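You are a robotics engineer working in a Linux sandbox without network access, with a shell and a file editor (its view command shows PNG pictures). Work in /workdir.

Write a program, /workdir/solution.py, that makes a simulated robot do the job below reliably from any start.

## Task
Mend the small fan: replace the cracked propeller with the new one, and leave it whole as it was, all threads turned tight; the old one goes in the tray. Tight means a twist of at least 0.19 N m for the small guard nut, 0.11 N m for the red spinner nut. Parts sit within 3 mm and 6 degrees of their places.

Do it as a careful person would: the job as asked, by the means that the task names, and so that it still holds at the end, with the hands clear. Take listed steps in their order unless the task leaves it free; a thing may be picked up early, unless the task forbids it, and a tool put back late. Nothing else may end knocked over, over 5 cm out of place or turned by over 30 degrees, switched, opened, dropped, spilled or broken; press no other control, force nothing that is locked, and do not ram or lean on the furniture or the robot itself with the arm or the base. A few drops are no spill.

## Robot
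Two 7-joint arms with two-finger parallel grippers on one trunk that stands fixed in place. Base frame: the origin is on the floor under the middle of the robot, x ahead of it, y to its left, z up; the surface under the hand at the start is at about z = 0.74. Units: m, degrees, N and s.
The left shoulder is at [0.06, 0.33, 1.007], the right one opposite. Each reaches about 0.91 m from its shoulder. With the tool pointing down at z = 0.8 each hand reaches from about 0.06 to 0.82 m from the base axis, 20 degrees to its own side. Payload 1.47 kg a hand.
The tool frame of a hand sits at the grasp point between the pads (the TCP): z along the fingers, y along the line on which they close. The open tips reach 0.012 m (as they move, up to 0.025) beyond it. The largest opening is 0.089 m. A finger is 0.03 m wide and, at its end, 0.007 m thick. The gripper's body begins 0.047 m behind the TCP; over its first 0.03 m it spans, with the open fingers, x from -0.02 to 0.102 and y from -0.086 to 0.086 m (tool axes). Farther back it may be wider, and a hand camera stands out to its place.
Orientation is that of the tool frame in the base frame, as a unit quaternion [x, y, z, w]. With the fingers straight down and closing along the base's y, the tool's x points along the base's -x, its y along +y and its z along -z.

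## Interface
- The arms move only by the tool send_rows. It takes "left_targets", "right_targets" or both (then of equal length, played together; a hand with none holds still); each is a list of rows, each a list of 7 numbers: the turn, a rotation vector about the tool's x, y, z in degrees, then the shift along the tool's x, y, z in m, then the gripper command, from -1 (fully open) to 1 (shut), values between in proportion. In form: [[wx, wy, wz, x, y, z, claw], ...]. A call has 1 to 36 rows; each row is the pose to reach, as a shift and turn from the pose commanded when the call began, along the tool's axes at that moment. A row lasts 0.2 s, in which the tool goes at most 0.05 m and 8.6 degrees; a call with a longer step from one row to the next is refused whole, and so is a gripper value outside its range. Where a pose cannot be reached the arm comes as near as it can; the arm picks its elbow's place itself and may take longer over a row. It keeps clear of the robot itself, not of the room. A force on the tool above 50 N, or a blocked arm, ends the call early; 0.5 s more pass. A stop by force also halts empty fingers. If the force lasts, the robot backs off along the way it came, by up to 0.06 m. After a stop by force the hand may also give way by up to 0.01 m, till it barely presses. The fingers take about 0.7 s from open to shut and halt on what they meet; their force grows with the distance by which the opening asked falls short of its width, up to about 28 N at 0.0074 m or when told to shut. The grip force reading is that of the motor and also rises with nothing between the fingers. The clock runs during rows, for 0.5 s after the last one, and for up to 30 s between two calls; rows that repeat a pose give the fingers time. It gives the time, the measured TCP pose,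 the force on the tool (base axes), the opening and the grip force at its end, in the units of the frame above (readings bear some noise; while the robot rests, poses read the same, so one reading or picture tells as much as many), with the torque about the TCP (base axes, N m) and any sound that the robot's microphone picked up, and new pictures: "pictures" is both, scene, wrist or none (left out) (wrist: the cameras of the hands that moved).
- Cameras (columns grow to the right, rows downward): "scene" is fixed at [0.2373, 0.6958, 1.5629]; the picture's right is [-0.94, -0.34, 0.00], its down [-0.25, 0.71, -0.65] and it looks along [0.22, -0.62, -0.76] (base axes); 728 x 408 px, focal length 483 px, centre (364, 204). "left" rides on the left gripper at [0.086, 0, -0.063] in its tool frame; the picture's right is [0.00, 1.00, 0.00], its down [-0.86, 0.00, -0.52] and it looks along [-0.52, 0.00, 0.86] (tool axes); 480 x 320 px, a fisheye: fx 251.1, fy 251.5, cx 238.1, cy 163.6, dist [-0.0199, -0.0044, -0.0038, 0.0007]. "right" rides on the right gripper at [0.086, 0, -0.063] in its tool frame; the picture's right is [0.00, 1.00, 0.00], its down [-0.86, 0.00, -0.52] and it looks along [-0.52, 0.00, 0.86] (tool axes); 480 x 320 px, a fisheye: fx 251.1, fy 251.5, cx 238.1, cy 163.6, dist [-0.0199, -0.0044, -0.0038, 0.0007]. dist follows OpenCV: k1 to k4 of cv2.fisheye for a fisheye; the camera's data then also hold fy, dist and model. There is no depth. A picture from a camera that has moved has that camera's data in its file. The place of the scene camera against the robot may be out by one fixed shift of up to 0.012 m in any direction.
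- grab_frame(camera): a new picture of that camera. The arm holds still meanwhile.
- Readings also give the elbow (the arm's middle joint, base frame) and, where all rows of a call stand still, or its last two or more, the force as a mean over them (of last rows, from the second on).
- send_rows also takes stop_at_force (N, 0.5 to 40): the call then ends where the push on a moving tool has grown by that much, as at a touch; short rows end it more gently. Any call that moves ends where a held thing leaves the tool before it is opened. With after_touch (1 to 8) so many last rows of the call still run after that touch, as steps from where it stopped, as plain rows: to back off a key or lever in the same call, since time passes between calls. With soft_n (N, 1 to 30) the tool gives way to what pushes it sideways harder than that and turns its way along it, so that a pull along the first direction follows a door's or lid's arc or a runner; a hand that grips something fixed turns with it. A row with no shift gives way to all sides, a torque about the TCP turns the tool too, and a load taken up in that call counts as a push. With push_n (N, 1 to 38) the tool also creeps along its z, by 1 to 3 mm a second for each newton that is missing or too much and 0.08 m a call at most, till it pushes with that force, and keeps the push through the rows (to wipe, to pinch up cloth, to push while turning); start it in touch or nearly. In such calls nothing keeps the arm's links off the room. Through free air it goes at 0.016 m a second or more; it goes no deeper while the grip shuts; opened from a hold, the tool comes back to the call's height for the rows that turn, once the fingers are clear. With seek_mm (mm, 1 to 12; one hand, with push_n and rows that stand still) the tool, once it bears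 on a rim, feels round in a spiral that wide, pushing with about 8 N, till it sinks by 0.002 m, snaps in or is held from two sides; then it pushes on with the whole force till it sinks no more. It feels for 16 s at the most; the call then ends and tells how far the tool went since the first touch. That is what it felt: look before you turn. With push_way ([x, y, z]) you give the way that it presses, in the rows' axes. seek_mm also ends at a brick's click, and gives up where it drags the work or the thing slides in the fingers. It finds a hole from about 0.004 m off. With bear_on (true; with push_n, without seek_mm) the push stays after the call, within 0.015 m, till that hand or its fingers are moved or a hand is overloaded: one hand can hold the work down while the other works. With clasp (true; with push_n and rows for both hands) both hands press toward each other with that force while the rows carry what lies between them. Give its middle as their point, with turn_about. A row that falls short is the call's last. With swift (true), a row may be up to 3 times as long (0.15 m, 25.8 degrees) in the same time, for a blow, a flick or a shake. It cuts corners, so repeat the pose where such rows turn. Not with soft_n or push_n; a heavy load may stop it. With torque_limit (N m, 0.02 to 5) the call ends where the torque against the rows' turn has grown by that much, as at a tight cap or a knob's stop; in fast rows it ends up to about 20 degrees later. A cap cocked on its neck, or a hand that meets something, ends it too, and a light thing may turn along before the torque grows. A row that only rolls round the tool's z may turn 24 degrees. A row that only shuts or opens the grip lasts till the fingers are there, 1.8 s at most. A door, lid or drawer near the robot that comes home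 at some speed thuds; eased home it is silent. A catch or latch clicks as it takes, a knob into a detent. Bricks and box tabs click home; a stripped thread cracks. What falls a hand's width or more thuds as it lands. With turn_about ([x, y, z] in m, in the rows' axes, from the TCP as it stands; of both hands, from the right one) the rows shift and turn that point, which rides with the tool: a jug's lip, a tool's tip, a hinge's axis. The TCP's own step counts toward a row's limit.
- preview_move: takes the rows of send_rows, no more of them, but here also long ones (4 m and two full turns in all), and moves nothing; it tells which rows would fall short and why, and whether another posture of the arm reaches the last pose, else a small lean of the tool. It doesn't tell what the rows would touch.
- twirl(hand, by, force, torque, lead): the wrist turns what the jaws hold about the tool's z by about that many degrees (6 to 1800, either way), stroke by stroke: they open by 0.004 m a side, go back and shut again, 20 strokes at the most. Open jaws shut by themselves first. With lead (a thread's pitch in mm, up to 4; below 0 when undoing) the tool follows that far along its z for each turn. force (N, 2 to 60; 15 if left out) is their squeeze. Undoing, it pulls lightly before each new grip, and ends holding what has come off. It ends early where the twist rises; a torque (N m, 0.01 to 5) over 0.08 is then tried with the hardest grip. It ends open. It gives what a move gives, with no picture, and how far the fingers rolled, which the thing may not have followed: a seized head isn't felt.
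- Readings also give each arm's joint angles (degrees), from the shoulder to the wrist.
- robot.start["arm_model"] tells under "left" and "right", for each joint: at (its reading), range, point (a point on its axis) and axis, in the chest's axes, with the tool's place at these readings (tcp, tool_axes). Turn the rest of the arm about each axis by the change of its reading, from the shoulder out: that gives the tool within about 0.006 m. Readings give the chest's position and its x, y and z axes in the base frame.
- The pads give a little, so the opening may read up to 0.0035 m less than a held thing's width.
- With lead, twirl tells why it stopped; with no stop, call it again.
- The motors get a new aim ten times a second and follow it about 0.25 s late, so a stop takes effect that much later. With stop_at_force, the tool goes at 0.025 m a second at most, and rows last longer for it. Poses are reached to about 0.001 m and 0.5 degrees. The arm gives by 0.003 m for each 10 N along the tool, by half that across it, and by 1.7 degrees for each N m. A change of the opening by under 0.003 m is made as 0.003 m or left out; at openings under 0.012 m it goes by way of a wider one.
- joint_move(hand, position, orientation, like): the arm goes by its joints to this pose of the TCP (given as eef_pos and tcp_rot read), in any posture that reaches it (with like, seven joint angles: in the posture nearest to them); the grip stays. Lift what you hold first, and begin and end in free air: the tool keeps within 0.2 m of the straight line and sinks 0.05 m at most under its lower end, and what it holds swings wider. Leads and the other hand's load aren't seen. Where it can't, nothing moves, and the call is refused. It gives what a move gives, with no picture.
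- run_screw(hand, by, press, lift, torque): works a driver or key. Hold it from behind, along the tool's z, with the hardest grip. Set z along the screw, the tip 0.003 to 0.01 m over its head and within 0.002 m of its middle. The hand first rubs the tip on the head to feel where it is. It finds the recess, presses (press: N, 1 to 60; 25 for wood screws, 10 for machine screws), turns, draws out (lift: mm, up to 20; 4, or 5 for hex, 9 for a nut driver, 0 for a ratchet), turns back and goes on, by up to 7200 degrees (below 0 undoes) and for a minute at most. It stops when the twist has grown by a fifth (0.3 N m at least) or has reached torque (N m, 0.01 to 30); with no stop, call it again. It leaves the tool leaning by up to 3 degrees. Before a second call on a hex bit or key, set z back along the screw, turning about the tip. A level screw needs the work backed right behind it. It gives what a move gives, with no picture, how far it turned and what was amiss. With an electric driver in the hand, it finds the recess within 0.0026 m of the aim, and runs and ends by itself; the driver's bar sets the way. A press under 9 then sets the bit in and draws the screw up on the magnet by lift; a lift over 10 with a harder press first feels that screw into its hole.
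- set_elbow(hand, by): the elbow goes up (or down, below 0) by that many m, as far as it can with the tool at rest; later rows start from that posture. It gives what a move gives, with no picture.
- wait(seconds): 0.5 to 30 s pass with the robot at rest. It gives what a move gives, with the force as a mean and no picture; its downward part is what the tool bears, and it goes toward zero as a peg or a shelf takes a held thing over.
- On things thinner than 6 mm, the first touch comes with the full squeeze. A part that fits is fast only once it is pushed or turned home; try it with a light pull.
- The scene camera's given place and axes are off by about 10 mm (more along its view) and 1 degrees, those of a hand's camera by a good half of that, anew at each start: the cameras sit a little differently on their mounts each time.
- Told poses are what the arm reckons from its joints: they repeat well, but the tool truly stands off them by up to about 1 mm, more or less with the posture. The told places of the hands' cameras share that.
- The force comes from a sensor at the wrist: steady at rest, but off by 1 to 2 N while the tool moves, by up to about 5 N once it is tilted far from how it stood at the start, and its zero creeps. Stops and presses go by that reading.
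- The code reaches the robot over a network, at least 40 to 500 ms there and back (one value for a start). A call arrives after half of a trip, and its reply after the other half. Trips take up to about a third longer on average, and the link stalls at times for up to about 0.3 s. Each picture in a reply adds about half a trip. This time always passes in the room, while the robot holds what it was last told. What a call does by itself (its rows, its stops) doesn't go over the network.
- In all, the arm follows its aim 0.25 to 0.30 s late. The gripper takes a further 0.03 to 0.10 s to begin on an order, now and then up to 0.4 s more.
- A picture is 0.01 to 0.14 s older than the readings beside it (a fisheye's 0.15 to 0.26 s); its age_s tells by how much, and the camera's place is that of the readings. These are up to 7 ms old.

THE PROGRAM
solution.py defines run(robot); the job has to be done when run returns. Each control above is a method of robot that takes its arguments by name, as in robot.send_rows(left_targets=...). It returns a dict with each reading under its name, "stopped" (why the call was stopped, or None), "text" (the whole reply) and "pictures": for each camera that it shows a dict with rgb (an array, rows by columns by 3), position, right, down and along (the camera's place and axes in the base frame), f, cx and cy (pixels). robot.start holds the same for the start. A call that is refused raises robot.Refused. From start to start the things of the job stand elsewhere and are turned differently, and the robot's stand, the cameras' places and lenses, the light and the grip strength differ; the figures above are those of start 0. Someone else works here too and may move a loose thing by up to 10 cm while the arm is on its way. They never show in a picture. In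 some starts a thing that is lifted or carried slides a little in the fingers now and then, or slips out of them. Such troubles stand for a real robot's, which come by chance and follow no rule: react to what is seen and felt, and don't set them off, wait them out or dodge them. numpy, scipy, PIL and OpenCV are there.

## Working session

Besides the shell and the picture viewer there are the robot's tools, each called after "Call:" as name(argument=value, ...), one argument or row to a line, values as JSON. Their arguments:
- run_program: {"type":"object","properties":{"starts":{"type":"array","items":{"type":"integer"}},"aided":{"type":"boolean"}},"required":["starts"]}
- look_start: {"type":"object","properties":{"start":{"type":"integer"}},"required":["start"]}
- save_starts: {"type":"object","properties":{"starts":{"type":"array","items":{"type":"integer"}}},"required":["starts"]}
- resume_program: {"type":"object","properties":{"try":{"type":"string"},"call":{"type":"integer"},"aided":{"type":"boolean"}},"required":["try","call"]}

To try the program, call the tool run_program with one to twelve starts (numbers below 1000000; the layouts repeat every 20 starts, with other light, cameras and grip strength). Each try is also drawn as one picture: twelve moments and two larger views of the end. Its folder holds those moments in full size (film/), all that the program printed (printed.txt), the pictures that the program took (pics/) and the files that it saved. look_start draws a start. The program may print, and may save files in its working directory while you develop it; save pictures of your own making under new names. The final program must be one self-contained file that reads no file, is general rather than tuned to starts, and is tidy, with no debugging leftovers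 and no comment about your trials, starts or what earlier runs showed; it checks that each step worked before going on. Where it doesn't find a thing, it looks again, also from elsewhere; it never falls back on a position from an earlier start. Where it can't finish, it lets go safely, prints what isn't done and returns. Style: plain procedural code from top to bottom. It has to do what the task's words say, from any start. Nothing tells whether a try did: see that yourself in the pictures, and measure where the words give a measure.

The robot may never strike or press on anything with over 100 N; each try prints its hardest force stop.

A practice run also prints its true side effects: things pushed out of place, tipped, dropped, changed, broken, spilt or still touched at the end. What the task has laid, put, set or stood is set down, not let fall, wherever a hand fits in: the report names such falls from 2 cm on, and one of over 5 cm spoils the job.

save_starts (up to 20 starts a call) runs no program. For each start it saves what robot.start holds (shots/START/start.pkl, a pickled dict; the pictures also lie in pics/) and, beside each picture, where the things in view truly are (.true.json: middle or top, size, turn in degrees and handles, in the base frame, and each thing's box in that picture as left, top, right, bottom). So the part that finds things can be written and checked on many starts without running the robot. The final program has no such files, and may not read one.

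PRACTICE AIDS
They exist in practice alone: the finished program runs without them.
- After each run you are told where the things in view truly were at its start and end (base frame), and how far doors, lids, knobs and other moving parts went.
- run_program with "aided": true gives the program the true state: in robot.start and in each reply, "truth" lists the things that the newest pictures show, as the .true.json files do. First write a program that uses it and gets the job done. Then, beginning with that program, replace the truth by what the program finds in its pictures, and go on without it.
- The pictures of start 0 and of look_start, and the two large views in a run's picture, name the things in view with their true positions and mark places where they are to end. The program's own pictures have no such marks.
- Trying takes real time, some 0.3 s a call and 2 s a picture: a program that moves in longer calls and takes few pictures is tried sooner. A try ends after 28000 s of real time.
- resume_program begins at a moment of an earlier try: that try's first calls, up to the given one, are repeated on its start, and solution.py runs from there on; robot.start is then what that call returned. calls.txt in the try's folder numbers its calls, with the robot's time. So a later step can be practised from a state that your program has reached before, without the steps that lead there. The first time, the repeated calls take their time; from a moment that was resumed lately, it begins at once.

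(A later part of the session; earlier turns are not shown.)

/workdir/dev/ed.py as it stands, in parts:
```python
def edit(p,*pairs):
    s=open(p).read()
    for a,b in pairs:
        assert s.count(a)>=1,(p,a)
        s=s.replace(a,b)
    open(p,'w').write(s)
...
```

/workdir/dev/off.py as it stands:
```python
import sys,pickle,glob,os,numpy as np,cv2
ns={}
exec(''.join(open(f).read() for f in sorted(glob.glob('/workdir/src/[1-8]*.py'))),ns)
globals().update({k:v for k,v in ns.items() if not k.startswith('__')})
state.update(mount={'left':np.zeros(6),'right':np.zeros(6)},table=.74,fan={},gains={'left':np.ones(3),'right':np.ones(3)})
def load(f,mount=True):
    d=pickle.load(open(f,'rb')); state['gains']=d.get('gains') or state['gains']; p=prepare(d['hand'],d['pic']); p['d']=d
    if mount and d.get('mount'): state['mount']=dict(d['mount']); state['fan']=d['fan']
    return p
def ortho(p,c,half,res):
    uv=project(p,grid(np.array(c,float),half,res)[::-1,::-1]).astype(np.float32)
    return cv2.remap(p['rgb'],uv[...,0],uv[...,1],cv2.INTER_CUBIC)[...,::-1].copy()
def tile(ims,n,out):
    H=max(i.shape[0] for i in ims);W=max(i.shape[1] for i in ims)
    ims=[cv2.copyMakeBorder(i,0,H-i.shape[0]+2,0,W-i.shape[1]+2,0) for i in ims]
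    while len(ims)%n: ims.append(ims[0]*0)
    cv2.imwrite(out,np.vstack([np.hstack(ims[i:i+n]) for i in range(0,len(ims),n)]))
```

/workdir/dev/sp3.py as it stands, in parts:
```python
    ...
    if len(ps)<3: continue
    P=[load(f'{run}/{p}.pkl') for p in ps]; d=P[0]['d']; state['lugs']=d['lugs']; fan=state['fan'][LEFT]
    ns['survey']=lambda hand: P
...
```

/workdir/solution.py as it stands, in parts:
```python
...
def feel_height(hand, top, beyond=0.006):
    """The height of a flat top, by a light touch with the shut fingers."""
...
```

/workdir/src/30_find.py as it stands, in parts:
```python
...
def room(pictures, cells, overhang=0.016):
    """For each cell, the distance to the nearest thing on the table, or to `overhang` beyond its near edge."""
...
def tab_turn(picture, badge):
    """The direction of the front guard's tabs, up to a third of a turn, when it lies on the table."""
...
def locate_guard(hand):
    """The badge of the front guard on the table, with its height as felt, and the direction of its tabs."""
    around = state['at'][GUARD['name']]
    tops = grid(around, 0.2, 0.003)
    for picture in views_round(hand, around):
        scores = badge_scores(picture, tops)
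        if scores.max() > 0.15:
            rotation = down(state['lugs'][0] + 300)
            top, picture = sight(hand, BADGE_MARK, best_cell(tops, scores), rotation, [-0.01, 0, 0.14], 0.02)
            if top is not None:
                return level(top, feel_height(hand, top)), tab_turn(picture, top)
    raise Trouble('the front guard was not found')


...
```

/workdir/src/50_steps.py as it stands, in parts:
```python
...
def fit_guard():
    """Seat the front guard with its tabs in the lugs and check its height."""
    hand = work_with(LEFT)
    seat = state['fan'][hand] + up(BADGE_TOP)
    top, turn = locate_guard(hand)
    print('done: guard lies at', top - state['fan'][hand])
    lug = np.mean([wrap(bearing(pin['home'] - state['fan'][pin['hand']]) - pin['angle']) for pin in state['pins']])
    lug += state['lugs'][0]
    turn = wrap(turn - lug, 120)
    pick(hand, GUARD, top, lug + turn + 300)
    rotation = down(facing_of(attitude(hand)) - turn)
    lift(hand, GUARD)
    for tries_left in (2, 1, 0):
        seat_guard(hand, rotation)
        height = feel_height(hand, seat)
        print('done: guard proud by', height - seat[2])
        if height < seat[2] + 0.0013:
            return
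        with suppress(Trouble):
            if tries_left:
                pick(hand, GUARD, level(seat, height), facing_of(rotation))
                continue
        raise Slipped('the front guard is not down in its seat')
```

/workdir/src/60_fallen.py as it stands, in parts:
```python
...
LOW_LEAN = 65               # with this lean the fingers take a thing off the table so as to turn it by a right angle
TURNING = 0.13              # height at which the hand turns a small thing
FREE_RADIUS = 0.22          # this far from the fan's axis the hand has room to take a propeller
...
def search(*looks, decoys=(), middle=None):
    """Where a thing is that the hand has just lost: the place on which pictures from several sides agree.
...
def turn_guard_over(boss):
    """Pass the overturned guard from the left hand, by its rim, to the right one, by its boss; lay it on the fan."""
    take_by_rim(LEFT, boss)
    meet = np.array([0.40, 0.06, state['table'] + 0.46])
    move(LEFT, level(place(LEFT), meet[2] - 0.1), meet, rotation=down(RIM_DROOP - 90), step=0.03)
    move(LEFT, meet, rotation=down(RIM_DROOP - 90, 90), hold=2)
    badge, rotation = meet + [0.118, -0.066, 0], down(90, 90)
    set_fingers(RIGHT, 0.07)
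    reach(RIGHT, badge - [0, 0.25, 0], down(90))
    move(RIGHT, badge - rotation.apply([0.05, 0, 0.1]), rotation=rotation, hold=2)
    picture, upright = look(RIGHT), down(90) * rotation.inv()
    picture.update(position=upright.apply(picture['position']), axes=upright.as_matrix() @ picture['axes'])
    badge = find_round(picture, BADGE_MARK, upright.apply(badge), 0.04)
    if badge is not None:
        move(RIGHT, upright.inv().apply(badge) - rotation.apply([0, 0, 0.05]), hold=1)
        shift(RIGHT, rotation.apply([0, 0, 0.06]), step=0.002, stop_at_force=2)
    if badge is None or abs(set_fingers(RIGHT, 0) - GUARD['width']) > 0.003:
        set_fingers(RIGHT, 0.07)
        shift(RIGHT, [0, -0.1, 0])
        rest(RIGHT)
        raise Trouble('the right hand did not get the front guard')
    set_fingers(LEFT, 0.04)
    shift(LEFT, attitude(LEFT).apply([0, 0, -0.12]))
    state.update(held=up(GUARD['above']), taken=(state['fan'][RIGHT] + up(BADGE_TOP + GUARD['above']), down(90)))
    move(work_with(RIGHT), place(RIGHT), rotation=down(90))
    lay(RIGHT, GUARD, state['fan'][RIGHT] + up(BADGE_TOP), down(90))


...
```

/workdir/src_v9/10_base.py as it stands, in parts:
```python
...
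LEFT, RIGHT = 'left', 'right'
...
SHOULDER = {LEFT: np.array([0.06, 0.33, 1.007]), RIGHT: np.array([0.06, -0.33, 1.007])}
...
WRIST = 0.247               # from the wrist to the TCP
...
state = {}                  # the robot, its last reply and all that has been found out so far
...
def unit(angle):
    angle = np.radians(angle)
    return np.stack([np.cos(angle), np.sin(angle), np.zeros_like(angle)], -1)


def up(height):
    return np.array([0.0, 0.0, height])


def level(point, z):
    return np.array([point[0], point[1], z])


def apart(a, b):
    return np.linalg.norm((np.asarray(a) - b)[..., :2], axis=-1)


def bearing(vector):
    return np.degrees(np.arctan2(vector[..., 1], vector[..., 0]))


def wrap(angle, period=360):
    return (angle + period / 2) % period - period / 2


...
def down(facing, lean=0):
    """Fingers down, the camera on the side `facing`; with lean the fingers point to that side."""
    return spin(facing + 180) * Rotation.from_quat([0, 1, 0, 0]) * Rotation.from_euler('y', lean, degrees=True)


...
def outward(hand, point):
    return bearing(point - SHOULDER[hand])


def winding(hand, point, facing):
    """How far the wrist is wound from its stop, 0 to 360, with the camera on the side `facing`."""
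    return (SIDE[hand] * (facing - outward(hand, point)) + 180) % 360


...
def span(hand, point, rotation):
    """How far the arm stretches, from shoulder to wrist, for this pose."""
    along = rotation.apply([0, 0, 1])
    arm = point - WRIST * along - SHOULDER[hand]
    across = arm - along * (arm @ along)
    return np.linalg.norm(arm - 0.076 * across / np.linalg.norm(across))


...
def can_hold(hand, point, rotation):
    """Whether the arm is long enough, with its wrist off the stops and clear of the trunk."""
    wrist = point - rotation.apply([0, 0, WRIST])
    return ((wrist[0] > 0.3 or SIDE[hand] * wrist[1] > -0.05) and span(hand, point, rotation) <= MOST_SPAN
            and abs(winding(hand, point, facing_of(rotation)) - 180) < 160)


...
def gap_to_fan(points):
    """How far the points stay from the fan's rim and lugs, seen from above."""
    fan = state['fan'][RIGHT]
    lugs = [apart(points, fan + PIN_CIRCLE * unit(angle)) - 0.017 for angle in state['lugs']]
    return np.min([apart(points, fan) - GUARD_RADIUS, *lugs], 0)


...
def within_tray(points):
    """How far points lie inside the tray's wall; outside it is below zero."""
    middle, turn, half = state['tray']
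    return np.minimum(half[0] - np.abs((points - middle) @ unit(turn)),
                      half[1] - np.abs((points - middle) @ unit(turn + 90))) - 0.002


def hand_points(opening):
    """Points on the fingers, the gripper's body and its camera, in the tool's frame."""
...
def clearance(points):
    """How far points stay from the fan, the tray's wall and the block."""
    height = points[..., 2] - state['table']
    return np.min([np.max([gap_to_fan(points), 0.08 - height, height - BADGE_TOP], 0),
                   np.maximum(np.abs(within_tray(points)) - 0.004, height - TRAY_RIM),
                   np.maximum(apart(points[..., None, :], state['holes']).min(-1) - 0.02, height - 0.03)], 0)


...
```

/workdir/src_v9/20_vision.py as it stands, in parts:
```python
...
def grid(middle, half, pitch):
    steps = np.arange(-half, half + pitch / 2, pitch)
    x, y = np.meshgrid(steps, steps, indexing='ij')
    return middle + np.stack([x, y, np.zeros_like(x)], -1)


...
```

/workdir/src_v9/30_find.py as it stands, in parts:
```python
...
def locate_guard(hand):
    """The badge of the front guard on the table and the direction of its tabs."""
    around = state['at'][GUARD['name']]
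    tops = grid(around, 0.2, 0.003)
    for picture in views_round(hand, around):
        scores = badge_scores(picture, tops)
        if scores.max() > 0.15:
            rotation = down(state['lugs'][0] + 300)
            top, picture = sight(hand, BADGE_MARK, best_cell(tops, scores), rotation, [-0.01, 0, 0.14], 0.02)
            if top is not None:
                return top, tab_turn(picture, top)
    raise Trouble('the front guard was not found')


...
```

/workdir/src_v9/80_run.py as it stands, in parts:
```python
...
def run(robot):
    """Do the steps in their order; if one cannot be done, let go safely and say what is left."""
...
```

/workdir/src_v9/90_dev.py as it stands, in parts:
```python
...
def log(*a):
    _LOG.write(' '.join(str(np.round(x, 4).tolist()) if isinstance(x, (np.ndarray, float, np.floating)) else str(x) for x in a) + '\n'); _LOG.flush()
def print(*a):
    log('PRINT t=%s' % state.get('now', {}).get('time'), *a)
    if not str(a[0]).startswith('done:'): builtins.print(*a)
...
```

```bash
cd /workdir && python - <<'EOF'
import json,numpy as np,sys
sys.path.insert(0,'dev')
from off import *
for n in (173,188,202,220,234,248,262,276,293,310,371,390):
    j=json.load(open(f'runs/045_start430/pics/{n}_right.json'))
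    if n==173: print(j)
    r=np.array(j['right']); fac=bearing(r)+90; pos=np.array(j['position'])
    R=down(fac); tcp=pos-R.apply([0.086,0,-0.063]); spot=tcp+R.apply([0.07,0,0.1])
    Rl=down(fac,65); g=level(spot,.74)+up(0.0245)-0.018*unit(fac)
    print(n,np.round(spot,3),round(fac,1),'out',round(outward('right',spot)),'wound',round(winding('right',spot,fac)),'wrist',np.round(g-Rl.apply([0,0,WRIST]),3),'span',round(span('right',g,Rl),3))
EOF
sed -n '150,215p' runs/045_start430/calls.txt | awk '{printf "%s:%s:%s ", $1,$2,$4}'; echo; ls dev; grep -h "turning spot" runs/0[2-4]*/log.txt | wc -l; grep -l "could not be turned" runs/0[2-4]*/log.txt runs/0[2-4]*/printed.txt
```

```text
{'position': [0.3639, -0.438, 0.9092], 'right': [0.2362, -0.9717, 0.0038], 'down': [-0.8302, -0.1998, 0.5204], 'along': [-0.5049, -0.1261, -0.854], 'f': 251.1, 'cx': 238.1, 'cy': 163.6, 'fy': 251.5, 'dist': [-0.0199, -0.0044, -0.0038, 0.0007], 'model': 'fisheye', 'age_s': 0.232}
173 [ 0.348 -0.442  0.746] 13.7 out -21 wound 145 wrist [ 0.113 -0.499  0.869] span 0.154
188 [ 0.348 -0.442  0.746] 13.6 out -21 wound 145 wrist [ 0.113 -0.499  0.869] span 0.154
202 [ 0.348 -0.442  0.746] 14.0 out -21 wound 145 wrist [ 0.114 -0.5    0.869] span 0.155
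220 [ 0.348 -0.442  0.746] 13.6 out -21 wound 145 wrist [ 0.113 -0.499  0.869] span 0.154
234 [ 0.347 -0.442  0.746] 13.9 out -21 wound 145 wrist [ 0.112 -0.5    0.869] span 0.155
248 [ 0.35  -0.442  0.747] 13.7 out -21 wound 145 wrist [ 0.115 -0.5    0.869] span 0.155
262 [ 0.347 -0.443  0.746] 13.8 out -21 wound 145 wrist [ 0.113 -0.5    0.869] span 0.155
276 [ 0.348 -0.442  0.746] 14.1 out -21 wound 145 wrist [ 0.113 -0.501  0.869] span 0.155
293 [ 0.348 -0.443  0.746] 14.0 out -21 wound 145 wrist [ 0.114 -0.501  0.869] span 0.156
310 [ 0.348 -0.443  0.746] 13.8 out -21 wound 145 wrist [ 0.113 -0.5    0.869] span 0.155
371 [ 0.462 -0.442  0.746] 19.3 out -16 wound 145 wrist [ 0.233 -0.522  0.869] span 0.231
390 [ 0.461 -0.443  0.747] 19.1 out -16 wound 145 wrist [ 0.232 -0.522  0.869] span 0.231
150:281.6:send_rows 151:282.7:send_rows 152:285.1:send_rows 153:288.2:send_rows 154:295.0:send_rows 155:295.2:grab_frame 156:296.4:send_rows 157:297.6:send_rows 158:300.1:send_rows 159:301.0:send_rows 160:302.1:send_rows 161:303.3:send_rows 162:304.4:send_rows 163:305.4:send_rows 164:306.5:send_rows 165:308.0:send_rows 166:311.5:send_rows 167:318.3:send_rows 168:318.5:grab_frame 169:319.7:send_rows 170:320.8:send_rows 171:323.3:send_rows 172:324.2:send_rows 173:325.4:send_rows 174:326.5:send_rows 175:327.6:send_rows 176:328.5:send_rows 177:329.6:send_rows 178:331.1:send_rows 179:332.1:send_rows 180:333.0:send_rows 181:336.4:joint_move 182:337.5:send_rows 183:344.0:send_rows 184:344.2:grab_frame 185:345.6:send_rows 186:346.7:send_rows 187:350.5:send_rows 188:351.4:send_rows 189:352.5:send_rows 190:353.6:send_rows 191:354.8:send_rows 192:355.7:send_rows 193:356.9:send_rows 194:358.4:send_rows 195:362.1:send_rows 196:368.9:send_rows 197:369.1:grab_frame 198:370.4:send_rows 199:371.5:send_rows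 200:374.0:send_rows 201:374.9:send_rows 202:376.1:send_rows 203:377.2:send_rows 204:378.3:send_rows 205:379.2:send_rows 206:380.4:send_rows 207:381.7:send_rows 208:386.0:send_rows 209:393.6:send_rows 210:393.8:grab_frame 211:395.0:send_rows 212:396.9:send_rows 213:399.5:send_rows 214:401.2:send_rows 215:402.7:send_rows 
build.sh
cam.py
e1.py
e2.py
e3.py
e4.py
e5.py
e6.py
e7.py
e8.py
e9.py
ed.py
ev1.py
ev2.py
ev3.py
ev4.py
ev5.py
events.py
final_045.py
inhand.py
lay.py
lg.sh
lg2.sh
lib.py
lint.py
m1.py
m2.py
mk.sh
off.py
s25.py
sheet.py
sp1.py
sp2.py
sp3.py
t1.py
t2.py
t3.py
t4.py
t5.py
t6.py
t7.py
t8.py
t9.py
tr.py
x1.py
x10.py
x11.py
x12.py
x2.py
x3.py
x4.py
x5.py
x6.py
x7.py
x8.py
x9.py
115
runs/045_start430/printed.txt
```

```bash
cd /workdir && python - <<'EOF'
import re,sys
sys.path.insert(0,'dev')
from off import *
rows=[]
for f in sorted(glob.glob('runs/0[2-4]*/log.txt')):
    L=open(f).read().split('\n')
    for l in L:
        m=re.search(r' R \S*turn_small/grip_small/set_fingers\s+p \[(.*?)\] fac (\S+) tilt (\S+).* w (\S+) J (.*)',l)
        if m and float(m[3])>35:
            p=np.array(eval(m[1])); fac=float(m[2]); t=float(m[3])
            if p[2]<0.80: rows.append((round(span('right',p,down(fac,t)),3),t,round(p[2],3),round(wrap(fac-outward('right',p))),m[4],m[5][:30],f[5:17]))
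rows.sort()
print(len(rows))
for r in rows[:25]: print(r)
print([r for r in rows if abs(r[1]-65)>3])
EOF
cat dev/x12.py | head -40
```

```text
57
(np.float64(0.114), 39.5, np.float64(0.769), 38, '0.03', '-4 -86 -124 -27 ', '040_start210')
(np.float64(0.147), 65.0, np.float64(0.765), 30, '0.0151', '-6 -86 -147 -18 ', '026_start60/')
(np.float64(0.156), 65.1, np.float64(0.766), 32, '0.0148', '-8 -90 -147 -34 ', '042_start229')
(np.float64(0.159), 65.2, np.float64(0.766), -37, '0.0147', '-38 21 53 175 ', '036_start201')
(np.float64(0.164), 64.8, np.float64(0.765), -36, '0.0151', '-34 19 47 175 ', '033_start116')
(np.float64(0.169), 64.7, np.float64(0.764), 36, '0.0293', '18 -70 -141 -80 ', '040_start209')
(np.float64(0.169), 64.8, np.float64(0.766), -39, '0.0147', '-34 20 49 175 ', '036_start201')
(np.float64(0.175), 64.9, np.float64(0.764), 38, '0.03', '22 -70 -145 -57 ', '040_start209')
(np.float64(0.177), 64.8, np.float64(0.765), 35, '0.03', '30 -78 -124 -120 ', '025_start50/')
(np.float64(0.179), 64.9, np.float64(0.765), 42, '0.03', '10 -73 -137 -81 ', '040_start209')
(np.float64(0.183), 65.0, np.float64(0.766), -36, '0.0147', '-52 29 59 167 ', '036_start205')
(np.float64(0.184), 65.0, np.float64(0.765), 36, '0.03', '36 -81 -131 33 ', '025_start50/')
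(np.float64(0.185), 64.8, np.float64(0.765), -37, '0.03', '-34 20 45 172 ', '036_start205')
(np.float64(0.188), 65.0, np.float64(0.765), -38, '0.03', '-26 18 38 173 ', '036_start205')
(np.float64(0.188), 65.1, np.float64(0.765), -37, '0.0147', '-24 18 36 173 ', '036_start205')
(np.float64(0.193), 64.7, np.float64(0.764), 41, '0.03', '40 -78 -129 44 ', '025_start50/')
(np.float64(0.197), 64.9, np.float64(0.766), -36, '0.0148', '-30 19 38 170 ', '037_start208')
(np.float64(0.197), 65.2, np.float64(0.766), -36, '0.0148', '-13 17 24 173 ', '037_start208')
(np.float64(0.199), 64.8, np.float64(0.766), -37, '0.0148', '-23 18 34 171 ', '037_start208')
(np.float64(0.2), 65.0, np.float64(0.766), -36, '0.0148', '-18 17 27 172 ', '037_start208')
(np.float64(0.2), 65.1, np.float64(0.765), -38, '0.0148', '-75 -87 109 156 ', '037_start208')
(np.float64(0.201), 64.9, np.float64(0.764), 40, '0.0301', '27 -90 -136 -39 ', '042_start225')
(np.float64(0.205), 65.0, np.float64(0.764), 34, '0.0301', '38 -91 -133 1 ', '042_start225')
(np.float64(0.212), 65.1, np.float64(0.765), -34, '0.0148', '-7 17 11 173 ', '025_start47/')
(np.float64(0.215), 65.0, np.float64(0.765), -37, '0.0148', '-160 -17 174 174 ', '037_start207')
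[(np.float64(0.114), 39.5, np.float64(0.769), 38, '0.03', '-4 -86 -124 -27 ', '040_start210')]

def restore(robot, pattern):
    import pickle, glob
    for f in sorted(glob.glob('/workdir/runs/' + pattern + '/p*.pkl')):
        d = pickle.load(open(f, 'rb'))
        if d.get('lost') is not None and min(np.linalg.norm(d['lost'] - robot.start[h + '_eef_pos']) for h in SIDE) < .002: break
    else: raise Exception('no match')
    state.clear()
    hand = min(SIDE, key=lambda h: np.linalg.norm(d['lost'] - robot.start[h + '_eef_pos']))
    state.update(robot=robot, now=robot.start, hand=hand, table=d['table'], fan=d['fan'], at=d.get('at') or {}, failed=[], fitted=False, holes=d['holes'], lugs=d['lugs'], tray=d['tray'], blades=d.get('blades'),
                 opening={LEFT: .05, RIGHT: .05}, mount=d['mount'], gains=d.get('gains') or {LEFT: np.ones(3), RIGHT: np.ones(3)}, lost=d['lost'], spot=d.get('spot'))
    state['pins'] = d.get('pins') or [plan_pin(angle, hole) for angle, hole in zip(state['lugs'], state['holes'])]
def snap(name):
    r = state['robot'].r.grab_frame(camera='scene')
    cv2.imwrite(name + '.png', r['pictures']['scene']['rgb'][..., ::-1])
    log('TRUTH', name, [(t['centre'], t['tilt'], t['yaw']) for t in r.get('truth') or [] if 'front guard' in t['name']])

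def experiment(robot):
    restore(robot, '036*')
    pin = state['pins'][0]
    import re
    run = '036_start200' if state['fan'][RIGHT][0] < .5 else '036_start202'
    L = open('/workdir/runs/%s/log.txt' % run).read().split('INJECTED')[0].split('\n')
    pin['grip'] = np.array(eval(re.search(r' p (\[.*?\])', [l for l in L if 'grip_pin/set_fingers' in l][-1]).group(1)))
    attempt(partial(recover_pin, pin), partial(recover_pin, pin))
```

```bash
cd /workdir/dev && cat > sp4.py <<'EOF'
from off import *
import re
from multiprocessing import Pool
def one(run):
    txt=open(run+'/log.txt').read()
    ps=re.findall(r'pic (p\d+) right \S*spot_for_turning/survey',txt)[:4]
    if len(ps)<4: return
    try: P=[load(f'{run}/{p}.pkl') for p in ps]
    except Exception: return
    d=P[0]['d']
    if d.get('tray') is None or d.get('lugs') is None: return
    state.update(lugs=d['lugs'],holes=d['holes'],tray=d['tray'],table=d['table']); hand=RIGHT; fan=state['fan'][RIGHT]
    cells = grid(fan + [0.05, -0.3, 0.008], 0.3, 0.004)
    space = room(P, cells)[::4, ::4]; spots = cells[::4, ::4]
    usable = (apart(spots, SHOULDER[hand]) > 0.27) & (apart(spots, SHOULDER[hand]) < 0.62)
    usable &= (space > 0.025) & (gap_to_fan(spots) > 0.07) & (within_tray(spots) < 0)
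    C=[]
    for spot, free in zip(spots[usable], space[usable]):
        for facing in outward(hand, spot) + np.array([-90, -60, -35, 35, 60, 90]):
            low=down(facing, LOW_LEAN)
            wrist = spot - low.apply([0, 0, WRIST])
            if np.abs(wrist[:2]).max() > 0.3 and can_hold(hand, spot, low):
                body = np.vstack([down(facing, lean).apply(hand_points(0.04)) for lean in (LOW_LEAN, 0, LOW_LEAN - 90)])
                c=clearance(spot + up(0.018) + body).min()
                C.append((min(c,.04)+min(free,.09),c,free,span(hand,spot,low),*spot[:2],wrap(facing-outward(hand,spot))))
    C=np.array(C); out='%2d %s'%(int(run.split('start')[1])%20,run[-12:])
    for least in (0,0.2,0.22):
        D=C[C[:,3]>least]; b=D[D[:,0].argmax()]
        out+=' | c%3d f%3d s%3d (%.2f %.2f) %3d'%(*(b[1:4]*1e3),*b[4:])
    return out
runs=[r for r in sorted(glob.glob('/workdir/runs/0[34][0-9]_*')) if os.path.exists(r+'/log.txt')]
with Pool(4) as p: print('\n'.join(sorted(o for o in p.map(one,runs) if o)))
EOF
grep -h "spot_for_turning" ../runs/044_start325/log.txt | grep pic | head -8; timeout 550 python sp4.py
```

```text
#291 pic p053 right recover_spinner/spot_for_turning/locate_tray/survey/look
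#294 pic p054 right recover_spinner/spot_for_turning/survey/look
#296 pic p055 right recover_spinner/spot_for_turning/survey/look
#298 pic p056 right recover_spinner/spot_for_turning/survey/look
#300 pic p057 right recover_spinner/spot_for_turning/survey/look
#329 pic p065 right recover_spinner/spot_for_turning/locate_tray/survey/look
#332 pic p066 right recover_spinner/spot_for_turning/survey/look
#334 pic p067 right recover_spinner/spot_for_turning/survey/look
 0 036_start200 | c 43 f 92 s602 (0.65 -0.51) -90 | c 43 f 92 s602 (0.65 -0.51) -90 | c 43 f 92 s602 (0.65 -0.51) -90
 0 038_start200 | c 43 f 92 s602 (0.65 -0.51) -90 | c 43 f 92 s602 (0.65 -0.51) -90 | c 43 f 92 s602 (0.65 -0.51) -90
 1 036_start201 | c 42 f 97 s181 (0.37 -0.44)  35 | c 54 f 97 s252 (0.37 -0.44)  60 | c 54 f 97 s252 (0.37 -0.44)  60
 2 039_start202 | c 73 f100 s206 (0.42 -0.39)  35 | c 73 f100 s206 (0.42 -0.39)  35 | c 53 f100 s381 (0.42 -0.39)  90
 3 036_start203 | c 45 f 96 s321 (0.32 -0.44) -90 | c 45 f 96 s321 (0.32 -0.44) -90 | c 45 f 96 s321 (0.32 -0.44) -90
 4 036_start204 | c 43 f 96 s424 (0.42 -0.54) -90 | c 43 f 96 s424 (0.42 -0.54) -90 | c 43 f 96 s424 (0.42 -0.54) -90
 5 036_start205 | c 44 f 80 s207 (0.40 -0.46)  35 | c 44 f 80 s207 (0.40 -0.46)  35 | c 39 f 80 s277 (0.40 -0.46) -60
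 5 042_start225 | c 41 f 84 s208 (0.40 -0.46)  35 | c 41 f 84 s208 (0.40 -0.46)  35 | c 36 f 84 s278 (0.40 -0.46) -60
 5 044_start325 | c 41 f 80 s207 (0.40 -0.46)  35 | c 41 f 80 s207 (0.40 -0.46)  35 | c 36 f 80 s278 (0.40 -0.46) -60
 6 037_start206 | c 10 f103 s601 (0.67 -0.23)  90 | c 10 f103 s601 (0.67 -0.23)  90 | c 10 f103 s601 (0.67 -0.23)  90
 7 037_start207 | c 36 f 80 s238 (0.45 -0.43) -35 | c 36 f 80 s238 (0.45 -0.43) -35 | c 36 f 80 s238 (0.45 -0.43) -35
 8 037_start208 | c 47 f100 s285 (0.42 -0.44)  60 | c 47 f100 s285 (0.42 -0.44)  60 | c 47 f100 s285 (0.42 -0.44)  60
 8 042_start228 | c 47 f100 s285 (0.42 -0.44)  60 | c 47 f100 s285 (0.42 -0.44)  60 | c 47 f100 s285 (0.42 -0.44)  60
 9 040_start209 | c 52 f100 s186 (0.32 -0.54)  35 | c 42 f100 s203 (0.35 -0.54) -35 | c 37 f100 s359 (0.32 -0.54)  90
 9 042_start229 | c 54 f 96 s186 (0.32 -0.54)  35 | c 42 f 96 s204 (0.35 -0.54) -35 | c 38 f 96 s359 (0.32 -0.54)  90
10 040_start210 | c 62 f100 s154 (0.32 -0.44)  35 | c 60 f100 s202 (0.40 -0.44)  35 | c 59 f100 s225 (0.43 -0.44)  35
11 040_start211 | c 67 f 96 s381 (0.42 -0.39)  90 | c 67 f 96 s381 (0.42 -0.39)  90 | c 67 f 96 s381 (0.42 -0.39)  90
12 040_start212 | c 40 f100 s405 (0.42 -0.49)  90 | c 40 f100 s405 (0.42 -0.49)  90 | c 40 f100 s405 (0.42 -0.49)  90
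13 042_start233 | c 42 f100 s370 (0.37 -0.49) -90 | c 42 f100 s370 (0.37 -0.49) -90 | c 42 f100 s370 (0.37 -0.49) -90
14 041_start214 | c 42 f 96 s593 (0.67 -0.35) -90 | c 42 f 96 s593 (0.67 -0.35) -90 | c 42 f 96 s593 (0.67 -0.35) -90
16 033_start116 | c 40 f 96 s262 (0.38 -0.44) -60 | c 40 f 96 s262 (0.38 -0.44) -60 | c 40 f 96 s262 (0.38 -0.44) -60
19 041_start219 | c 27 f 80 s191 (0.35 -0.51)  35 | c 27 f 78 s201 (0.37 -0.51)  35 | c 27 f 64 s484 (0.64 -0.52)  60
```

```bash
cd /workdir && cat > /tmp/e2.py <<'EOF'
import sys; sys.path.insert(0,'/workdir/dev')
from ed import *
edit('/workdir/src/30_find.py',
('return level(top, feel_height(hand, top)), tab_turn(picture, top)','return top, tab_turn(picture, top)'),
('on the table, with its height as felt, and the direction','on the table and the direction'))
edit('/workdir/src/50_steps.py',
('''    top, turn = locate_guard(hand)
''','''    top, turn = locate_guard(hand)
    top = level(top, feel_height(hand, top))
'''))
edit('/workdir/src/60_fallen.py',
('''TURNING = 0.13 ''','''LEAST_SPAN = 0.2            # an arm folded tighter than this may not get the fingers to lean so far
TURNING = 0.13 '''),
('''            body = np.vstack([down(facing, lean).apply(hand_points(0.04)) for lean in (LOW_LEAN, 0, LOW_LEAN - 90)])
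            score = min(clearance(spot + up(0.018) + body).min(), 0.04) + min(free, 0.09)
            wrist = spot - down(facing, LOW_LEAN).apply([0, 0, WRIST])
            if score > best[0] and np.abs(wrist[:2]).max() > 0.3 and can_hold(hand, spot, down(facing, LOW_LEAN)):
                best = score, (spot, facing)
''','''            body = np.vstack([down(facing, lean).apply(hand_points(0.04)) for lean in (LOW_LEAN, 0, LOW_LEAN - 90)])
            score = min(clearance(spot + up(0.018) + body).min(), 0.04) + min(free, 0.09)
            low = down(facing, LOW_LEAN)
            wrist = spot - low.apply([0, 0, WRIST])
            if (score > best[0] and np.abs(wrist[:2]).max() > 0.3 and can_hold(hand, spot, low)
                    and span(hand, spot, low) > LEAST_SPAN):
                best = score, (spot, facing)
'''))
EOF
python /tmp/e2.py && dev/build.sh final && python dev/lint.py && diff dev/final_045.py solution.py; md5sum solution.py
cd dev && python - <<'EOF'
from off import *
import re
run='/workdir/runs/040_start210'
P=[load(f'{run}/{p}.pkl') for p in re.findall(r'pic (p\d+) right \S*spot_for_turning/survey',open(run+'/log.txt').read())[:4]]
d=P[0]['d']; state.update(lugs=d['lugs'],holes=d['holes'],table=d['table'])
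ns.update(survey=lambda h:P, work_with=lambda h:h, locate_tray=lambda h:d['tray'])
print(ns['spot_for_turning']())
EOF
```

```text
1850 solution.py
unused ['run']
long []
no doc []
783c783
<     """The badge of the front guard on the table, with its height as felt, and the direction of its tabs."""
---
>     """The badge of the front guard on the table and the direction of its tabs."""
792c792
<                 return level(top, feel_height(hand, top)), tab_turn(picture, top)
---
>                 return top, tab_turn(picture, top)
1292a1293
>     top = level(top, feel_height(hand, top))
1313a1315
> LEAST_SPAN = 0.2            # an arm folded tighter than this may not get the fingers to lean so far
1601,1602c1603,1606
<             wrist = spot - down(facing, LOW_LEAN).apply([0, 0, WRIST])
<             if score > best[0] and np.abs(wrist[:2]).max() > 0.3 and can_hold(hand, spot, down(facing, LOW_LEAN)):
---
>             low = down(facing, LOW_LEAN)
>             wrist = spot - low.apply([0, 0, WRIST])
>             if (score > best[0] and np.abs(wrist[:2]).max() > 0.3 and can_hold(hand, spot, low)
>                     and span(hand, spot, low) > LEAST_SPAN):
38a1cdfa2c3deecab292e01830ce4f9c  solution.py
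done: turning spot 0.13 [-0.058 -0.472  0.008] 16.553593278445025
(array([ 0.39764776, -0.44262428,  0.74670304]), np.float64(16.553593278445025))
```

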